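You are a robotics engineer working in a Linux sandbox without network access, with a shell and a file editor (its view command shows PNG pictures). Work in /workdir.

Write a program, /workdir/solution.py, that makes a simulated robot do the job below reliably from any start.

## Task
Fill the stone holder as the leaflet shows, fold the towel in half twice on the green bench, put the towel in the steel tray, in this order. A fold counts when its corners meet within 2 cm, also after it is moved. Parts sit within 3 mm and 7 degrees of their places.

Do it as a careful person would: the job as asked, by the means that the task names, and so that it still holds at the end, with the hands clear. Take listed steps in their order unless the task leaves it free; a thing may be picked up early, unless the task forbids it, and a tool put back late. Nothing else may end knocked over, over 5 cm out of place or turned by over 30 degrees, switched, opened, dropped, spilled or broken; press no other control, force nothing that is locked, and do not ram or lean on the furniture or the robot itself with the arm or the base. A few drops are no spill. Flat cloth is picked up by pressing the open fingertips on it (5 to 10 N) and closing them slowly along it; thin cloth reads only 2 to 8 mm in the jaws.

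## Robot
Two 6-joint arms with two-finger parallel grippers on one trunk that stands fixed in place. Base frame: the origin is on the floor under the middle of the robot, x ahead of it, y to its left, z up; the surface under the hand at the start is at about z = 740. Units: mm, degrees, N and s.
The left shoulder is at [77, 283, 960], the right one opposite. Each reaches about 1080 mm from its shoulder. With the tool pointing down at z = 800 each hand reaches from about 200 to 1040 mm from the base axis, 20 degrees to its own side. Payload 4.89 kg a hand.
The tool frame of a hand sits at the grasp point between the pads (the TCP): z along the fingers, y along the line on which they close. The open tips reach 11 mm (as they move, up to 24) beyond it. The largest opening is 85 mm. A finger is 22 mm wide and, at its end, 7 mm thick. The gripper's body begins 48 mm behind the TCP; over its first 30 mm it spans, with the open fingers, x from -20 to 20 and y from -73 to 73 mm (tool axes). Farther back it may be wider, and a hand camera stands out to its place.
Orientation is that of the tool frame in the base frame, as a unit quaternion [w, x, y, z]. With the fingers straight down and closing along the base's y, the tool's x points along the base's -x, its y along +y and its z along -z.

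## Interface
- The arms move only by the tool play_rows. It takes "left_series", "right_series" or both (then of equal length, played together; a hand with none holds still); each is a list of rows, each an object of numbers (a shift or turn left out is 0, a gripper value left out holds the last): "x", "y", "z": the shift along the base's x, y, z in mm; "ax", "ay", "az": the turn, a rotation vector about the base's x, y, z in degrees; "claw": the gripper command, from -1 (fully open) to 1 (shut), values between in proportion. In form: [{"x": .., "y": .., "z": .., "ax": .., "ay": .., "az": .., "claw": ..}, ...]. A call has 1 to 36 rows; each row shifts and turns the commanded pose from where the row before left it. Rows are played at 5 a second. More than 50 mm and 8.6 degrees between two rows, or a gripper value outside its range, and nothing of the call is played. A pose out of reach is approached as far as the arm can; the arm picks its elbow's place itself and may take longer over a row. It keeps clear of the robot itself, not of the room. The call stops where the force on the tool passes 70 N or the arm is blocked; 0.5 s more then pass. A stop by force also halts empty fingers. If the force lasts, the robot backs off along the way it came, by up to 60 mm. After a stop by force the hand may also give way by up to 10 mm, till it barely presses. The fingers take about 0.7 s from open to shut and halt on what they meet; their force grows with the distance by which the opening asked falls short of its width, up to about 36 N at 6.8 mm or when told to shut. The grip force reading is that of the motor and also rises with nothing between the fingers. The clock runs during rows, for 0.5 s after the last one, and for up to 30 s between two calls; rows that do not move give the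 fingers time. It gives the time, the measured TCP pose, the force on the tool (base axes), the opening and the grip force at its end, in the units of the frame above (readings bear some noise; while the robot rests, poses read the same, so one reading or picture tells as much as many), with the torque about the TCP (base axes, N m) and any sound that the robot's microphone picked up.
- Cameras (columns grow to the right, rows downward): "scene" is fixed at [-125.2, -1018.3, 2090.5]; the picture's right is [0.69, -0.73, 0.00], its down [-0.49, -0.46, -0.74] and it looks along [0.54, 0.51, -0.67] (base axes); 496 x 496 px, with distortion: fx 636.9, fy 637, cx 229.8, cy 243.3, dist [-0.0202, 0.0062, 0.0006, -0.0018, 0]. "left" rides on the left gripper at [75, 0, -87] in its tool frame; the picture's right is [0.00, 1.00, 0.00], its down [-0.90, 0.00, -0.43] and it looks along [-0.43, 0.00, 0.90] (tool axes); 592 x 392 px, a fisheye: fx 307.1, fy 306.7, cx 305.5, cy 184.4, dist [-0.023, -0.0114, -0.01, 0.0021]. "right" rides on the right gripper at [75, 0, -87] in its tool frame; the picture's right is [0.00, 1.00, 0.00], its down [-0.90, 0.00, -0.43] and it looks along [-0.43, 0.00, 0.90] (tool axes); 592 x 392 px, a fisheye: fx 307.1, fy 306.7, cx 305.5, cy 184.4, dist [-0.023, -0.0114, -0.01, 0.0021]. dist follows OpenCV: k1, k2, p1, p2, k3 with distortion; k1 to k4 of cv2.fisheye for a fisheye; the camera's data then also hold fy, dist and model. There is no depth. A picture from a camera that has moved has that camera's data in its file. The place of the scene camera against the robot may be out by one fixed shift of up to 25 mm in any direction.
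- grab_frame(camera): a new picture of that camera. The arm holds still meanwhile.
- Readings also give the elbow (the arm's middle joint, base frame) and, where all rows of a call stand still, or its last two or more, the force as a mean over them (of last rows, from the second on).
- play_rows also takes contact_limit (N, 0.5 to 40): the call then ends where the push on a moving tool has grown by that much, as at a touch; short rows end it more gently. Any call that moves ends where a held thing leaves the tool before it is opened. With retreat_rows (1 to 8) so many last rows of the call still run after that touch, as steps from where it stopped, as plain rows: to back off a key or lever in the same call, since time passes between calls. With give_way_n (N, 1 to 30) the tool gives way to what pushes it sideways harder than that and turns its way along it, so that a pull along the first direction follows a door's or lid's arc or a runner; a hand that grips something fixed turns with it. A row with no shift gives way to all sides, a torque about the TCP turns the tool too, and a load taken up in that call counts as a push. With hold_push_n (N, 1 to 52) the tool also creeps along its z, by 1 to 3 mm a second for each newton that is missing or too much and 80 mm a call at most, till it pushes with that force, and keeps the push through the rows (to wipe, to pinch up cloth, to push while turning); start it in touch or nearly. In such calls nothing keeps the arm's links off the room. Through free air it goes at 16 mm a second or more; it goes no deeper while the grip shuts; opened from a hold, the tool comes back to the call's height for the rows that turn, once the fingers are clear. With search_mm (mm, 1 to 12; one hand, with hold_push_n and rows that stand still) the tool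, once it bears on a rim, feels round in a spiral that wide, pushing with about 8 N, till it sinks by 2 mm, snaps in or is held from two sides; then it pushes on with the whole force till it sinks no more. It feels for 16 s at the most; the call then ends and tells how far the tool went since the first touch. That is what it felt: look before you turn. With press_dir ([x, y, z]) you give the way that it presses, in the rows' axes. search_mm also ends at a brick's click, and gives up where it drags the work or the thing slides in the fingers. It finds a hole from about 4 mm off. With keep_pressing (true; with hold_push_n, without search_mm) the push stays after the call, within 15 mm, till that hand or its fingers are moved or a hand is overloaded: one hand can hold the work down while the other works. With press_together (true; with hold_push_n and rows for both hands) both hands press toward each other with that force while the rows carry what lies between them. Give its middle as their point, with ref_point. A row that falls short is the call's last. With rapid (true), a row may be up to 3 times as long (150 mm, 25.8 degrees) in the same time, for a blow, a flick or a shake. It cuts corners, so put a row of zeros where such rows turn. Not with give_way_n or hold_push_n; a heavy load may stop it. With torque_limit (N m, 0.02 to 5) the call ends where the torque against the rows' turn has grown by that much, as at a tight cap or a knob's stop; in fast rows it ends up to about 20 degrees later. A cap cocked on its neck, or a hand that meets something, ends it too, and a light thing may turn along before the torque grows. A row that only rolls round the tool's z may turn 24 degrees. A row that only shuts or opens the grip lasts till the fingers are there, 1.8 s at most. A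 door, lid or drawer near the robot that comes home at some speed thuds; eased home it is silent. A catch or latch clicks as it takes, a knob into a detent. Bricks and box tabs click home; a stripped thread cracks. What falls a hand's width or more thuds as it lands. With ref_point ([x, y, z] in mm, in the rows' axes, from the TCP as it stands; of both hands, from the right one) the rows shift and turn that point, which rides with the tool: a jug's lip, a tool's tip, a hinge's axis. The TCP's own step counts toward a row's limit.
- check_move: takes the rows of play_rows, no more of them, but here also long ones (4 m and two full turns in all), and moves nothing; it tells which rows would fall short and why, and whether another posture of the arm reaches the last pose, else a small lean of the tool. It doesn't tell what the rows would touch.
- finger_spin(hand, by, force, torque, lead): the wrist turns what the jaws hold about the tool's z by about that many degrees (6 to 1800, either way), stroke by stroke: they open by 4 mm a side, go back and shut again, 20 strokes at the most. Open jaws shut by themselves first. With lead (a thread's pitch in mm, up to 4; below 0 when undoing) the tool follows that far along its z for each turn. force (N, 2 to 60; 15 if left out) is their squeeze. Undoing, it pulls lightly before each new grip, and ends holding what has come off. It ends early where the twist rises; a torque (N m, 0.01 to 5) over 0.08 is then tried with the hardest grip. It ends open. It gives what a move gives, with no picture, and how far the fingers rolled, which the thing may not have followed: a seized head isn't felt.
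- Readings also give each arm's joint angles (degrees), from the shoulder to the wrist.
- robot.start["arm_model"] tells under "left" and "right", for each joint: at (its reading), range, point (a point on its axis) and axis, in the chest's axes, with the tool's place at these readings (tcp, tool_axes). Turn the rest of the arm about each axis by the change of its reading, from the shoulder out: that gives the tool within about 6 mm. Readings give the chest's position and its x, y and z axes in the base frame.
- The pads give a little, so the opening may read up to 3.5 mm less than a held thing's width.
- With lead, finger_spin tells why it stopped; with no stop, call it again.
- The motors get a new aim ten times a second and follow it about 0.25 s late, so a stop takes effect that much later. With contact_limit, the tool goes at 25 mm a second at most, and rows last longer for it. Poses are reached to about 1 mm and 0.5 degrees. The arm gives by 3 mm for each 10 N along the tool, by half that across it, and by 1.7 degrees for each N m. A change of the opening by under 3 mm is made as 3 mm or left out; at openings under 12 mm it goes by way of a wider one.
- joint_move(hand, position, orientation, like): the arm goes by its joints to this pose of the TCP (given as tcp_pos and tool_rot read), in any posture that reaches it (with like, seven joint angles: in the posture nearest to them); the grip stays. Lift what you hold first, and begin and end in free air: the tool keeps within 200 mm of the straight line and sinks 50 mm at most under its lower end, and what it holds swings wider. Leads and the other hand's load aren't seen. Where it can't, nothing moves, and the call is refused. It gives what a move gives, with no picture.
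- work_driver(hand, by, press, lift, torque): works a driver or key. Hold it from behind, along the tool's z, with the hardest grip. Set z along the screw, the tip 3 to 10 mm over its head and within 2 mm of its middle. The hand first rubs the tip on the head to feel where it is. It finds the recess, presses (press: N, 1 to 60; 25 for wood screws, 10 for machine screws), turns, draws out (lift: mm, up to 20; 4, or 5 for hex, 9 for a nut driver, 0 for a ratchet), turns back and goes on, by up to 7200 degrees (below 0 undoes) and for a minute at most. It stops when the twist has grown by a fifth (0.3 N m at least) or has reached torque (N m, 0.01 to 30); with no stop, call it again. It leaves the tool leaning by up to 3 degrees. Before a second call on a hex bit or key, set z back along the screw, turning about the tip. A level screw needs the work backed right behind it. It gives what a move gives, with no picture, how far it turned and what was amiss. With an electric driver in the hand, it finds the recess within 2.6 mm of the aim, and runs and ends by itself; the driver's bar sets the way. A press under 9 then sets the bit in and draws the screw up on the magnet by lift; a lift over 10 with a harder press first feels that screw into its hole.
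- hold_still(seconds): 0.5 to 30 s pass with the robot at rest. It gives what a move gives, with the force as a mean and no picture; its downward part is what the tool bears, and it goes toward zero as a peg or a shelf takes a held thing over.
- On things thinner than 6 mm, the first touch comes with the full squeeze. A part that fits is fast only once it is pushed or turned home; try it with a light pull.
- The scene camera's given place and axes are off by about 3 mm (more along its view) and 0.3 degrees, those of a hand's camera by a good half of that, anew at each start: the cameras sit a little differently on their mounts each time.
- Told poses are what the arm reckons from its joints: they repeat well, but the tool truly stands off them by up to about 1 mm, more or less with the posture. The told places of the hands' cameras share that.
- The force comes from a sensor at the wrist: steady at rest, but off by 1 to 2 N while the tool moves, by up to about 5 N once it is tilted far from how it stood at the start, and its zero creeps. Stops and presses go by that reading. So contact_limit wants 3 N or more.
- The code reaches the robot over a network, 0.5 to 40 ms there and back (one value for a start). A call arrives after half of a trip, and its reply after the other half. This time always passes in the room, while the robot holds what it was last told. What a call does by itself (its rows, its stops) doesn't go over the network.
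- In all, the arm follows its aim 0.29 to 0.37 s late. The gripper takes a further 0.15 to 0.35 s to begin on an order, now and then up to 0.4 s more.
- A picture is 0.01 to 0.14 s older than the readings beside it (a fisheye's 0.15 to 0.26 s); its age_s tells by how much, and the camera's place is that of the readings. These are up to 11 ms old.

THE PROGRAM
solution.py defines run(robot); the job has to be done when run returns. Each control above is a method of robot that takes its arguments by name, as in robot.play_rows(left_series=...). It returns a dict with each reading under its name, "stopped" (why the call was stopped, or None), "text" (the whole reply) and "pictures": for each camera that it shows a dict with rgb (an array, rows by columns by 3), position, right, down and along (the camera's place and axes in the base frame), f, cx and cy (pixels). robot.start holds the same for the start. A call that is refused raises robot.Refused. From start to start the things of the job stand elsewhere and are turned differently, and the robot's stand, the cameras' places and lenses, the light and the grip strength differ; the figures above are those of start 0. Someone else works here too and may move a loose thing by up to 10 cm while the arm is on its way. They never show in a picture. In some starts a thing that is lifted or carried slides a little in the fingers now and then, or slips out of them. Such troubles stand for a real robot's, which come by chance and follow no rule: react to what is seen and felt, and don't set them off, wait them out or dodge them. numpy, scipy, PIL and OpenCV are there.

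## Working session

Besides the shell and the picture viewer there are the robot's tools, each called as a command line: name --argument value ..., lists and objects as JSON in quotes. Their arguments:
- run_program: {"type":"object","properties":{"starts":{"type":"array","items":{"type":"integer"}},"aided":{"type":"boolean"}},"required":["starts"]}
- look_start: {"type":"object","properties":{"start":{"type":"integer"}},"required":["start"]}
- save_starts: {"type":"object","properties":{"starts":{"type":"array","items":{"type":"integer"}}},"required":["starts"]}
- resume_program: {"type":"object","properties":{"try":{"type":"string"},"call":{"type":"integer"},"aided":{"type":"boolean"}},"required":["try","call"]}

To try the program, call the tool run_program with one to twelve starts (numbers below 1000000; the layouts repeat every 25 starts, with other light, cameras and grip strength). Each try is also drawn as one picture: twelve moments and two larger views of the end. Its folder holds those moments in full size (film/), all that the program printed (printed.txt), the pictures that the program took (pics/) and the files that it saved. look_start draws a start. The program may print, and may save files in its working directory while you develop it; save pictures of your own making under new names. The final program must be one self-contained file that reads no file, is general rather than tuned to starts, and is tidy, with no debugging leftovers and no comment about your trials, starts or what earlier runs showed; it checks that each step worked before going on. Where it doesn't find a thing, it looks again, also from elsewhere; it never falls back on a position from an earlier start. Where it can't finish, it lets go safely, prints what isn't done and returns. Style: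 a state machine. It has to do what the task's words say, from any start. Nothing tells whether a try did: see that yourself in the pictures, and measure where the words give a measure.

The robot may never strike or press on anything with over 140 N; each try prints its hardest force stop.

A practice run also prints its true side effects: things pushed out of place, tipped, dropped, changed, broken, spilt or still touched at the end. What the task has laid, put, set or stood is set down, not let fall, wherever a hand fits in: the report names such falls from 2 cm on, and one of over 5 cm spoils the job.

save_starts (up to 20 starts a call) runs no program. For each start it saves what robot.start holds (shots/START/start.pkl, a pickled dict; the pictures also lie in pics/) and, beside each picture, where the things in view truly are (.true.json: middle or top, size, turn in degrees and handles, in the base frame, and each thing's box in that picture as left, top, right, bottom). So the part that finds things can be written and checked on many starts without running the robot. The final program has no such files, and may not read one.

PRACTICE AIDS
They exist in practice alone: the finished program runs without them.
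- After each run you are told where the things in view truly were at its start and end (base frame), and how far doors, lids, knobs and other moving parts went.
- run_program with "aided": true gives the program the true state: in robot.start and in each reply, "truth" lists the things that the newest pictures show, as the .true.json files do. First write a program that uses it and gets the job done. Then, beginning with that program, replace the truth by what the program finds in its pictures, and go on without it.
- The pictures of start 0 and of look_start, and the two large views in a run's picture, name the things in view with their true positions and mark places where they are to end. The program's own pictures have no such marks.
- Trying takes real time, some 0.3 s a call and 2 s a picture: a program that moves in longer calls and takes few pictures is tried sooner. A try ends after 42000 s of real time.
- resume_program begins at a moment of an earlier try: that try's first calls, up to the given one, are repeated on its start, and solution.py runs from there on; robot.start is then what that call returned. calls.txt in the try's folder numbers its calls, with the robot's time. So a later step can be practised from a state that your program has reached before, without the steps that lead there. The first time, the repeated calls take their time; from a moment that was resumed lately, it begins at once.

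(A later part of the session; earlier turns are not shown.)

```bash
cd /workdir; ls runs/046_start406; wc -l src/*.py
```

```text
calls.txt
film
film.png
log.txt
pics
printed.txt
solution.py
views.pkl
  170 src/a_base.py
  144 src/b1_view.py
  274 src/b2_fit.py
  234 src/b3_parts.py
  107 src/c_arms.py
  265 src/d1_scene.py
   79 src/d2_towel.py
  144 src/e1_job.py
  212 src/e2_parts.py
  258 src/e3_towel.py
    2 src/z_run.py
 1889 total
```

```bash
cd /workdir; cat runs/046_start406/log.txt | cut -c1-220 | tail -120
```

```text
STATE put_aside blue
VIEW 20 right put_aside blue
hold 0.17 -1.98 None
STATE carry blue
play right:[[751.7 -98.6 803.8] 26 [1.6 0.3 -0.6]] 6    100.4
VIEW 21 right carry blue
hold 0.33 2.08 None
STATE set_down blue
play right:[[751.7 -98.5 801.1] 26 [0.2 0 -3.1]] 13 contact_limit:5 stopped in row 4 (right hand): the force on the tool changed by as much as was asked; the   103.2
play right:[[751.7 -98.5 802.2] 41.6 [0.4 0.2 0.4]] 3    104.9
play right:[[751.4 -98.8 901.6] 41.6 [0.1 -0.2 0.3]] 4    106.4
STATE plan_grasp blue
plan right 42 [0 0 1] None
STATE approach blue
play right:[[751.4 -98.5 890.3] 41.6 [0 0.3 0.6]] 4    107.9
VIEW 22 right approach blue
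confirm 0.87 [13.01 -0.82 0.33] [0.01 0.11 0.06] None
SETBACK the coarse water stone is not where it was
STATE recover blue
play right:[[751.2 -98.5 890.4] 41.6 [0.2 0.3 0.5]] 3    110.7
play right:[[751.3 -98.7 990.5] 41.6 [0.3 -0.2 0.2]] 4    112.2
STATE seek_part blue
play right:[[685.4 -188.3 990.1] 85.2 [0.5 0.3 0.1]] 3    114.1
VIEW 23 right seek_part blue
play right:[[685.4 -8.4 990.2] 85.2 [0.1 -0.3 -0.1]] 6    117.1
VIEW 24 right seek_part blue
play right:[[785.3 -98.4 989.9] 85.2 [0.6 0.1 0]] 3    119.4
VIEW 25 right seek_part blue
seat blue 0 3.97 [1 -0.11 -3.81]
search blue [817.47 -98.37] [0.95]
noted blue [[768.83 -99.39 765] [0 -0 1] 179.96]
STATE next_part blue
STATE plan_grasp blue
plan right 42 [0 0 1] None
STATE approach blue
play right:[[764.9 -99.7 890.6] 41.6 [0.4 0.4 0.6]] 4    123.7
VIEW 26 right approach blue
confirm 0.92 [-0.07 -0.11 -0.32] [0.1 -0.1 0.03] None
neighbour red 0.73
neighbour brown 0.67
neighbour yellow 0.77
STATE grip blue
play right:[[765.2 -99 790.3] 41.6 [0.4 0.5 0.5]] 3 contact_limit:6   129.9
VIEW 27 right grip blue
confirm 0.81 [-0.04 0.17 0.32] [0.19 -0.31 -0] None
play right:[[764.7 -99.4 790.5] 26 [-0.9 0.1 0.7]] 3    133.4
grip 26 [0.2 0 0.58]
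STATE carry blue
play right:[[812.9 -100.9 832.6] 0 [0 0.3 0.5]] 13  stopped in row 6 (right hand): the held thing left the tool; the commanded pose is now the  136.1
SETBACK the coarse water stone slipped or met something
STATE recover blue
play right:[[813.2 -101 832.5] 41.6 [-0.2 0.5 0.3]] 3    138
play right:[[813.5 -101.1 932.8] 41.6 [0.4 0.3 0.2]] 4    139.7
STATE seek_part blue
play right:[[711.8 -151 1013.9] 84.8 [0.4 0.2 -0.2]] 6    141.6
VIEW 28 right seek_part blue
play right:[[712.2 28.9 1013.8] 84.8 [0.1 0.3 0.1]] 6    144.5
VIEW 29 right seek_part blue
play right:[[812 -60.5 1014.5] 84.8 [0.2 0.3 0]] 3    146.8
VIEW 30 right seek_part blue
seat blue 0 11.23 [2.3 -0.93 -10.95]
search blue [727.47 -64.8] [0.19]
search blue [809.47 -64.8] [0.2]
search blue [615.47 -14.8] [0.15]
search blue [615.47 -144.8] [0.38]
search blue [727.47 -64.8] [0.92 0.15]
noted blue [[768.8 -64.68 753] [0 1 0] 0.19]
STATE next_part blue
STATE plan_grasp blue
plan right 66 [0 1 0] [[780.47 -98.37 815] [-1 0 0]]
STATE approach blue
play right:[[762.9 -65 869.8] 66 [0.2 0.5 0.8]] 7    152.7
VIEW 31 right approach blue
confirm 0.93 [-1.2 -0.14 -0.19] [-0 -0.21 0.22] None
neighbour red 0.77
neighbour brown 0.47
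neighbour yellow 0.7
STATE grip blue
play right:[[761.7 -65.3 770.2] 66 [0.3 0.8 1.1]] 3 contact_limit:6   158.9
VIEW 32 right grip blue
confirm 0.78 [1.06 0.44 -0.09] [0.04 -0.34 -0.06] None
play right:[[761.4 -65.2 770.5] 50 [0.7 0.4 1]] 3    162.8
grip 50 [-0.54 0 0.62]
STATE carry blue
play right:[[771.7 -114.5 836] 50 [-0.4 -1.6 -2]] 30    170.6
VIEW 33 right carry blue
hold 0.82 2.19 None
STATE set_down blue
play right:[[771.9 -114.3 823.7] 50 [0 -0.8 -1.3]] 13 contact_limit:5 stopped in row 9 (right hand): the force on the tool changed by as much as was asked; the   174.5
play right:[[771.9 -114.3 823.7] 65.6 [-0.4 -1.3 2]] 3    176.4
play right:[[725.5 -194.8 860.3] 65.6 [-0.5 -1.3 1.5]] 4    177.9
STATE plan_grasp blue
plan right 42 [0 0 1] None
STATE approach blue
play right:[[708.3 -143.1 944.7] 41.6 [-0.9 -1.9 0.1]] 36   SHORT 181.7
SETBACK a pose is out of the arm's reach
STATE recover blue
play right:[[708.6 -143.1 944.3] 41.6 [-1 -1.9 0.2]] 3    183
play right:[[709.2 -143.7 945.1] 41.6 [-0.8 -2.2 -0.1]] 4   SHORT 183.9
SETBACK a pose is out of the arm's reach
STATE recover blue
play right:[[709.2 -143.7 945.2] 41.6 [-1.2 -1.9 0.2]] 3    185.2
play right:[[709.4 -145.4 945.1] 41.6 [-1.4 -1.8 -0.2]] 4   SHORT 186.1
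SETBACK a pose is out of the arm's reach
STATE recover blue
play right:[[709.4 -145.4 945.1] 41.6 [-1.3 -1.7 -0.2]] 3    187.4
play right:[[710.2 -146 946] 41.6 [-1.5 -1.7 0.2]] 4   SHORT 188.3
SETBACK a pose is out of the arm's reach
STATE recover blue
play right:[[710.2 -145.9 946] 41.6 [-1.6 -1.6 0]] 3    189.6
play right:[[710.9 -146.6 946] 41.6 [-1.5 -1.5 -0.1]] 4   SHORT 190.4
SETBACK a pose is out of the arm's reach
STATE recover blue
play right:[[710.9 -146.5 946.1] 41.6 [-1.7 -1.9 0]] 3    191.7
play right:[[711.7 -147.9 947] 41.6 [-1 -2.2 -0.4]] 4   SHORT 192.6
SETBACK a pose is out of the arm's reach
STATE give_up blue
play right:[[711.7 -147.9 947] 41.6 [-1.6 -2 -0.4]] 3    193.9
play right:[[712.5 -149.1 947.5] 41.6 [-1.3 -2.1 -0.5]] 4   SHORT 194.8
SETBACK a pose is out of the arm's reach
```

```bash
cd /workdir; cat src/a_base.py src/c_arms.py src/e1_job.py
```

```text
"""Fill the stone holder, fold the towel twice and lay it in the steel tray.

The job runs as a state machine (class Job). Every state looks with the hand cameras, acts, checks
the outcome and names the state that follows. Units: mm, degrees, N; poses are in the base frame.
"""
import itertools
import math
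from collections import Counter
from dataclasses import dataclass, replace
from functools import cache, cached_property

import cv2
import numpy as np
from scipy.ndimage import gaussian_filter1d, maximum_filter1d
from scipy.optimize import least_squares
from scipy.spatial import ConvexHull
from scipy.spatial.transform import Rotation

# ---------------------------------------------------------------- the things of the job

BENCH = 740.0                                   # height of the bench top
HOLDER_TOP = 768.0
HOLDER_SIZE = (175.4, 274.2)
POCKET_DEPTH = 20.0
POCKET_PLAY = 2.0
TOWEL_SIZES = ((358.0, 313.0), (182.0, 319.0), (184.0, 163.0))   # flat, folded once and twice
TOWEL_RIDGES = 15.0                             # the open towel does not lie quite flat
CLOSED_CORNER = 138.5                           # bearing, in its own axes, of the folded towel's closed corner
OVERHANG = 18.5                                 # over the bench's edge: enough to grip, too little to droop
TRAY_SIDE = 235.0
TRAY_RIM = 762.0
CRUISE = 900.0                                  # an empty hand clears everything at this height
STAND_OFF = 100.0                               # from here a hand sees what it is about to take
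POCKET_TRIES = (0.0, -1.0, 1.0, -2.0, 2.0)      # sideways shifts for one try after the other


@dataclass(frozen=True)
class Part:
    name: str
    colour: str
    length: float                               # along the pocket
    width: float                                # across it, between the jaws
    height: float
    pocket: tuple                               # middle of its pocket, in the holder's axes
    round: bool = False

    @property
    def size(self):
        return np.array([self.length, self.width, self.height], float)


PARTS = (                                       # in the leaflet's order
    Part("coarse water stone", "blue", 150, 26, 50, (0.0, 110.25)),
    Part("medium water stone", "red", 140, 22, 50, (0.0, 62.25)),
    Part("fine water stone", "yellow", 130, 18, 50, (0.0, 18.25)),
    Part("leather strop", "brown", 150, 15, 46, (0.0, -23.7)),
    Part("long slip stone", "white", 75, 14, 44, (37.3, -63.75)),
    Part("short slip stone", "green", 50, 16, 44, (-50.0, -63.8)),
    Part("rubbing stone", "black", 34, 24, 55, (-58.0, -107.7)),
    Part("polishing bar", "pink", 26, 28, 60, (-1.7, -107.7)),
    Part("honing oil flask", "orange", 34, 34, 100, (56.3, -107.7), True),
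)


class Trouble(Exception):
    """A step did not work as planned."""


# ---------------------------------------------------------------- geometry

SIDE = {"left": 1, "right": -1}
UP = np.array([0.0, 0.0, 1.0])


def heading(angle):
    """The level unit vector at this angle from the base's x."""
    return np.array([math.cos(math.radians(angle)), math.sin(math.radians(angle)), 0.0])


def bearing(vector):
    return math.degrees(math.atan2(vector[1], vector[0]))


def wrap(angle, period=360.0):
    return (angle + period / 2) % period - period / 2


def at_height(point, z):
    return np.array([point[0], point[1], z], float)


def turn(vector):
    return Rotation.from_rotvec(vector, degrees=True).as_matrix()


def in_axes_of(place, points):
    """Points on the bench in the own axes of a thing at a place (x, y, turn)."""
    return (points[..., :2] - place[:2]) @ turn(place[2] * UP)[:2, :2]


def turn_between(start, end):
    return Rotation.from_matrix(end @ start.T).as_rotvec(degrees=True)


def square_to(z, y):
    """The axes with this z and, as near as can be, this y."""
    x = np.cross(y, z)
    x /= np.linalg.norm(x)
    return np.column_stack([x, np.cross(z, x), z])


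def lean(toward, angle):
    """The turn that tips an upright tool's wrist toward a bearing."""
    return turn(angle * np.cross(UP, heading(toward)))


def down(camera, tilt=0.0):
    """Fingers down, the camera on the side of this bearing, the wrist tipped that way by tilt."""
    return lean(camera, tilt) @ np.column_stack([heading(camera), heading(camera - 90), -UP])


def tip_reach(opening):
    """How far the fingertips stand beyond the TCP."""
    return float(np.interp(opening, [0, 17, 30, 43, 64, 85], [24.3, 24.2, 23.3, 21.8, 17.8, 11]))


def arm_foot(hand):
    return np.array([60.0, 420.0 * SIDE[hand], 960.0])


def room_to_spare(hand, position, axes):
    """How far a pose lies inside the arm's reach (mm) or its joints' ranges (degrees)."""
    side, along = SIDE[hand], axes[:, 2]
    wrist = position - 242 * along - arm_foot(hand)
    swing = bearing(wrist) + side * math.degrees(math.asin(min(1, 134 / np.hypot(*wrist[:2]))))
    ahead, across = heading(swing), heading(swing + 90)
    link = np.cross(along, across)
    link /= np.linalg.norm(link)
    out, up = (wrist - 100 * link) @ ahead, (wrist - 100 * link)[2]
    span = math.hypot(out, up)
    elbow = math.acos(np.clip((span ** 2 - 425 ** 2 - 392 ** 2) / (2 * 425 * 392), -1, 1))
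    shoulder = math.atan2(out, up) - math.atan2(392 * math.sin(elbow), 425 + 392 * math.cos(elbow))
    pitch = math.degrees(shoulder + elbow - math.atan2(link @ ahead, link[2])) + 90
    roll = math.degrees(math.atan2(side * along @ np.cross(link, axes[:, 0]), -link @ axes[:, 0]))
    return min(817 - span, 2 * (273 - pitch), 2 * (175 - abs(roll)))


def turning(hand, start, end, shares):
    """The tool's axes at these shares of a way; the wrist rolls the way round that its joint allows."""
    def facing(position, axes):
        arm = bearing(position - arm_foot(hand)) + 10 * SIDE[hand]
        return arm + wrap(bearing(axes[:, 1]) - 90 - arm)

    swing = facing(*end) - facing(*start)
    rest = turn_between(start[1], turn(-swing * UP) @ end[1])
    shares = np.asarray(shares)[:, None]
    return turn(shares * swing * UP) @ turn(shares * rest) @ start[1]


def within_reach(hand, tips, axes, spare=20):
    """The pose with the shut fingertips here, leaning toward the arm's foot as far as it must."""
    toward = bearing(arm_foot(hand) - tips)
    for angle in range(0, 46, 2):
        leaning = lean(toward, angle) @ axes
        position = tips - tip_reach(0) * leaning[:, 2]
        if room_to_spare(hand, position, leaning) >= spare:
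            break
    return position, leaning


# ---------------------------------------------------------------- the arms

class Arms:
    """Moves the hands to poses (position, axes) and takes their pictures."""

    def __init__(self, robot):
        self.robot = robot
        self.reading = robot.start
        self.aim = {hand: self.pose(hand) for hand in SIDE}
        self.mount = {hand: np.zeros(6) for hand in SIDE}
        self.rested = True

    def pose(self, hand):
        w, x, y, z = self.reading[hand + "_tool_rot"]
        return np.array(self.reading[hand + "_tcp_pos"]), Rotation.from_quat([x, y, z, w]).as_matrix()

    def opening(self, hand):
        return self.reading[hand + "_width"]

    @staticmethod
    def row(shift=(0, 0, 0), rotation=(0, 0, 0), opening=None):
        row = dict(zip(("x", "y", "z", "ax", "ay", "az"), map(float, (*shift, *rotation))))
        if opening is not None:
            row["claw"] = float(np.interp(opening, [0, 8.1, 20.7, 42.9, 64, 85], [1, .8, .5, 0, -.5, -1]))
        return row

    def play(self, rows, **options):
        """Play each hand's rows in one call; return why it was stopped, if it was."""
        series = {hand + "_series": some for hand, some in rows.items()}
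        self.reading = self.robot.play_rows(**series, **options)
        self.rested = False
        stopped = self.reading["stopped"]
        short = "out of reach" in self.reading["text"]
        for hand, some in rows.items():
            position, axes = self.aim[hand]
            for row in some:
                position = position + [row[k] for k in "xyz"]
                axes = turn([row[k] for k in ("ax", "ay", "az")]) @ axes
            astray = stopped or short or "hold_push_n" in options
            self.aim[hand] = self.pose(hand) if astray else (position, axes)
        log("play", {h: (self.pose(h)[0], self.opening(h), self.reading[h + "_contact_force"]) for h in rows}, len(some), options, (stopped or "")[:90], "SHORT" * short, self.reading["time"])  #DBG
        if short and not stopped:
            raise Trouble("a pose is out of the arm's reach")
        return stopped

    def follow(self, ways, step=45.0, swing=8.0, opening=None, **options):
        """Lead the hands together through their poses; return why they were stopped, if they were."""
        rows = {hand: [] for hand in ways}
        last = {hand: self.aim[hand] for hand in ways}
        for poses in zip(*ways.values()):
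            legs = {hand: (pose[0] - last[hand][0], turn_between(last[hand][1], pose[1]))
                    for hand, pose in zip(ways, poses)}
            last = dict(zip(ways, poses))
            count = math.ceil(max(max(np.linalg.norm(shift) / step, np.linalg.norm(rotation) / swing)
                                  for shift, rotation in legs.values()) - 1e-4)
            for hand, (shift, rotation) in legs.items():
                rows[hand] += [self.row(shift / count, rotation / count, opening) for _ in range(count)]
        for first in range(0, len(rows[hand]), 36):
            stopped = self.play({hand: some[first:first + 36] for hand, some in rows.items()}, **options)
            if stopped:
                return stopped
        return None

    def move(self, hand, *poses, **options):
        return self.follow({hand: poses}, **options)

    def fly(self, hand, pose, height=CRUISE, opening=None):
        """Up to the height, across and down."""
        start = self.aim[hand]
        rise, drop = (at_height(end[0], max(end[0][2], height)) for end in (start, pose))
        shares = np.linspace(0, 1, 4)
        across = zip(rise + shares[:, None] * (drop - rise), turning(hand, start, pose, shares))
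        stopped = self.move(hand, *across, pose, opening=opening)
        if stopped:
            raise Trouble(f"the {hand} hand was stopped on its way")

    def shifted(self, hand, shift):
        return self.aim[hand][0] + shift, self.aim[hand][1]

    def jaws(self, hands, *openings, **options):
        """Set the openings one after the other and give the fingers time."""
        rows = [self.row(opening=opening) for opening in openings] + [self.row()] * 2
        return self.play({hand: rows for hand in hands}, **options)

    def rest(self):
        if not self.rested:
            self.reading = self.robot.hold_still(seconds=0.5)
            self.rested = True

    def settle(self, hand, position, axes, within=0.3):
        """Bring the hand's reading, not just its aim, to the pose."""
        for _ in range(4):
            self.rest()
            here, held = self.pose(hand)
            shift, rotation = position - here, turn_between(held, axes)
            if np.linalg.norm(shift) < within and np.linalg.norm(rotation) < within * 0.7:
                break
            self.move(hand, (self.aim[hand][0] + shift, turn(rotation) @ self.aim[hand][1]), step=20)

    def look(self, hand):
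        self.rest()
        picture = self.robot.grab_frame(camera=hand)
        self.truth = picture.get("truth")  #DBG
        note_view(hand, self.pose(hand), self.opening(hand), self.truth, self.mount[hand])  #DBG
        return View(picture["pictures"][hand], self.pose(hand), self.opening(hand), self.mount[hand])


# ---------------------------------------------------------------- the job

OTHER = {"left": "right", "right": "left"}
PARKED = {hand: (np.array([540.0, 560.0 * side, 1030.0]), down(180)) for hand, side in SIDE.items()}
OVERVIEW = {"right": ((640, -180), (640, -440), (830, -440), (830, -180)),
            "left": ((800, 80), (640, 80), (640, 300), (830, 300), (830, 520), (640, 520))}
HOLDER_VIEWS = {                                # the fingertips' place from the holder, camera side, tilt
    "right": (((-14, 0, 907), 180, 15), ((-43, 30, 878), 100, 25), ((-43, 0, 846), 180, 5),
              ((-43, -30, 878), 260, 25), ((-66, 0, 840), 180, 35)),
    "left": (((-110, 190, 905), 180, 15), ((-60, 180, 878), 120, 25), ((-130, 110, 878), 150, 25)),
}
ELSEWHERE = np.array([[0, 0, 0], [-35, 40, 25], [25, -45, -30], [-50, -30, -20]], float)
PATIENCE = 8                                    # how often a state may be entered for one thing


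class Job:
    """The state machine. A state is a method that returns the next state; Trouble leads to recover.

    find_holder -> find_things -> next_part
    next_part -> (seek_part ->) plan_grasp -> approach -> grip -> carry -> insert -> check_seat -> next_part
                                ^------------ set_down <----------'
    next_part -> check_holder -> see_towel
    see_towel -> first_fold | turn_strip | second_fold | line_up -> see_towel
    line_up -> draw_in -> check_tray -> finish
    """

    def __init__(self, robot):
        self.arms, self.scene = Arms(robot), Scene()
        self.setbacks = (Trouble, robot.Refused, np.linalg.LinAlgError)
        self.visits = Counter()
        self.seated = []
        self.part = self.grasp = self.target = None
        self.holding = False
        self.drift = 0.0                        # how far to the left the pockets have proved to lie
        self.folds = self.folds_seen = 0        # the folds that were made, and those that pictures bore out
        self.misses = 0                         # how often in a row the towel was not recognised
        self.corners = None                     # of the towel, while it lies as it was last seen
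        self.views = []                         # the pictures on which the work in hand rests
        self.on_cloth = []                      # the hands that touch or hold the towel
        self.resume = self.find_holder

    def run(self):
        state = self.resume
        while state:
            self.visits[state, self.part] += 1
            stuck = self.visits[state, self.part] > PATIENCE and state not in (self.next_part, self.see_towel)
            if stuck or self.misses > 2:
                state = self.give_up
            TAG[0] = f"{state.__name__} {self.part and self.part.colour}"; log("STATE", TAG[0])  #DBG
            try:
                state = state()
            except self.setbacks as setback:
                print(f"{state.__name__}: {setback}")
                log("SETBACK", setback)  #DBG
                state = None if state == self.give_up else self.recover

    def tries(self, state):
        """How often the state was entered before, for the thing at hand."""
        return self.visits[state, self.part] - 1

    def recover(self):
        """Get the hands free and clear, then take the work up again where it can be judged anew."""
        if self.holding and self.has_hold():
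            return self.put_aside
        self.let_go()
        self.lay_cloth_down()
        return self.resume

    def give_up(self):
        """Tell what is not done, put down what is held and get the hands clear."""
        missing = [f"the {part.name} into the holder" for part in PARTS if part not in self.seated]
        missing += ["the towel's first fold", "the towel's second fold"][self.folds_seen:] + ["the towel into the tray"]
        print("Not done:", ", ".join(missing))
        if self.holding and self.has_hold():
            self.arms.move(self.grasp.hand, self.arms.shifted(self.grasp.hand, -200 * UP), contact_limit=5)
        self.let_go()
        self.lay_cloth_down()
        self.park(*SIDE)

    # ------------------------------------------------------------ looking round

    def fly(self, hand, pose, opening=None):
        """Bring a hand to a pose, over everything, with the other hand out of the way."""
        self.park(OTHER[hand])
        self.arms.fly(hand, pose, self.scene.cruise(), opening)

    def park(self, *hands):
        for hand in hands:
            if np.linalg.norm(self.arms.aim[hand][0] - PARKED[hand][0]) > 5:
                self.arms.fly(hand, PARKED[hand], self.scene.cruise())

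    def look_from(self, hand, tips, camera=180, tilt=0):
        self.fly(hand, within_reach(hand, np.array(tips, float), down(camera, tilt)), opening=85)
        return self.arms.look(hand)

    def overview(self, hand, attempt):
        return [self.look_from(hand, at_height(xy, 1005) + ELSEWHERE[attempt % 4], tilt=6 * (xy[0] > 700))
                for xy in OVERVIEW[hand]]

    def find_holder(self):
        """Find the holder, and learn on its sharp rims how each hand's camera sits."""
        attempt = self.tries(self.find_holder)
        self.views = self.overview("right", attempt)
        holder = match_holder(self.views, (700, -650), (1150, 100))
        if holder is None:
            raise Trouble("the stone holder is not in sight")
        for hand, known_to in (("right", (5, 5, 2)), ("left", (0.5, 0.5, 0.1))):
            origin = at_height(holder, 0) + ELSEWHERE[attempt % 4] * [0.4, 0.4, 0]
            close = [self.look_from(hand, origin + tips, *aim) for tips, *aim in HOLDER_VIEWS[hand]]
            measured, self.arms.mount[hand], rating = measure_holder(close, holder, known_to)
            if rating < LIKELY:
                raise Trouble(f"the {hand} camera does not show the holder's rims well enough")
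            holder = measured if hand == "right" else holder
        for view in self.views:
            view.remount(self.arms.mount["right"])
        self.scene.holder = holder
        self.resume = self.find_things
        return self.find_things

    def find_things(self):
        """Find the bench's edges, the towel, the tray and the parts."""
        attempt, scene = self.tries(self.find_things), self.scene
        views = (self.overview("right", attempt) if attempt else self.views) + self.overview("left", attempt)
        scene.front, *scene.sides = find_bench(views, scene.holder[:2] - (420, 370), scene.holder[:2] + (100, 1050))
        plan = Plan((scene.front, scene.holder[1]), (scene.front + 560, scene.sides[1]))
        scene.towel = find_patch(plan, bare_bench(views, plan.xy), TOWEL_SIZES[0], range(-16, 17, 2))
        scene.tray = find_tray(views, plan)
        log("things", scene.front, scene.sides, scene.towel, scene.tray)  #DBG
        if scene.towel is None or scene.tray is None:
            raise Trouble("the towel or the tray is not in sight")
        for part in PARTS:
            if not self.found_seated(part, views):
                self.note_part(part, views, scene.work_area())
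        self.resume = self.next_part
        return self.next_part

    def note_part(self, part, views, plan):
        """Search the pictures for a part and enter it in the scene; tell whether it is there."""
        self.scene.poses.pop(part, None)
        pose = search_part(part, views, plan, self.scene.part_boxes())
        log("noted", part.colour, pose and (pose[0], pose[1][2], bearing(pose[1][:, 0])))  #DBG
        if pose is not None:
            self.scene.poses[part] = pose
        return pose is not None
```

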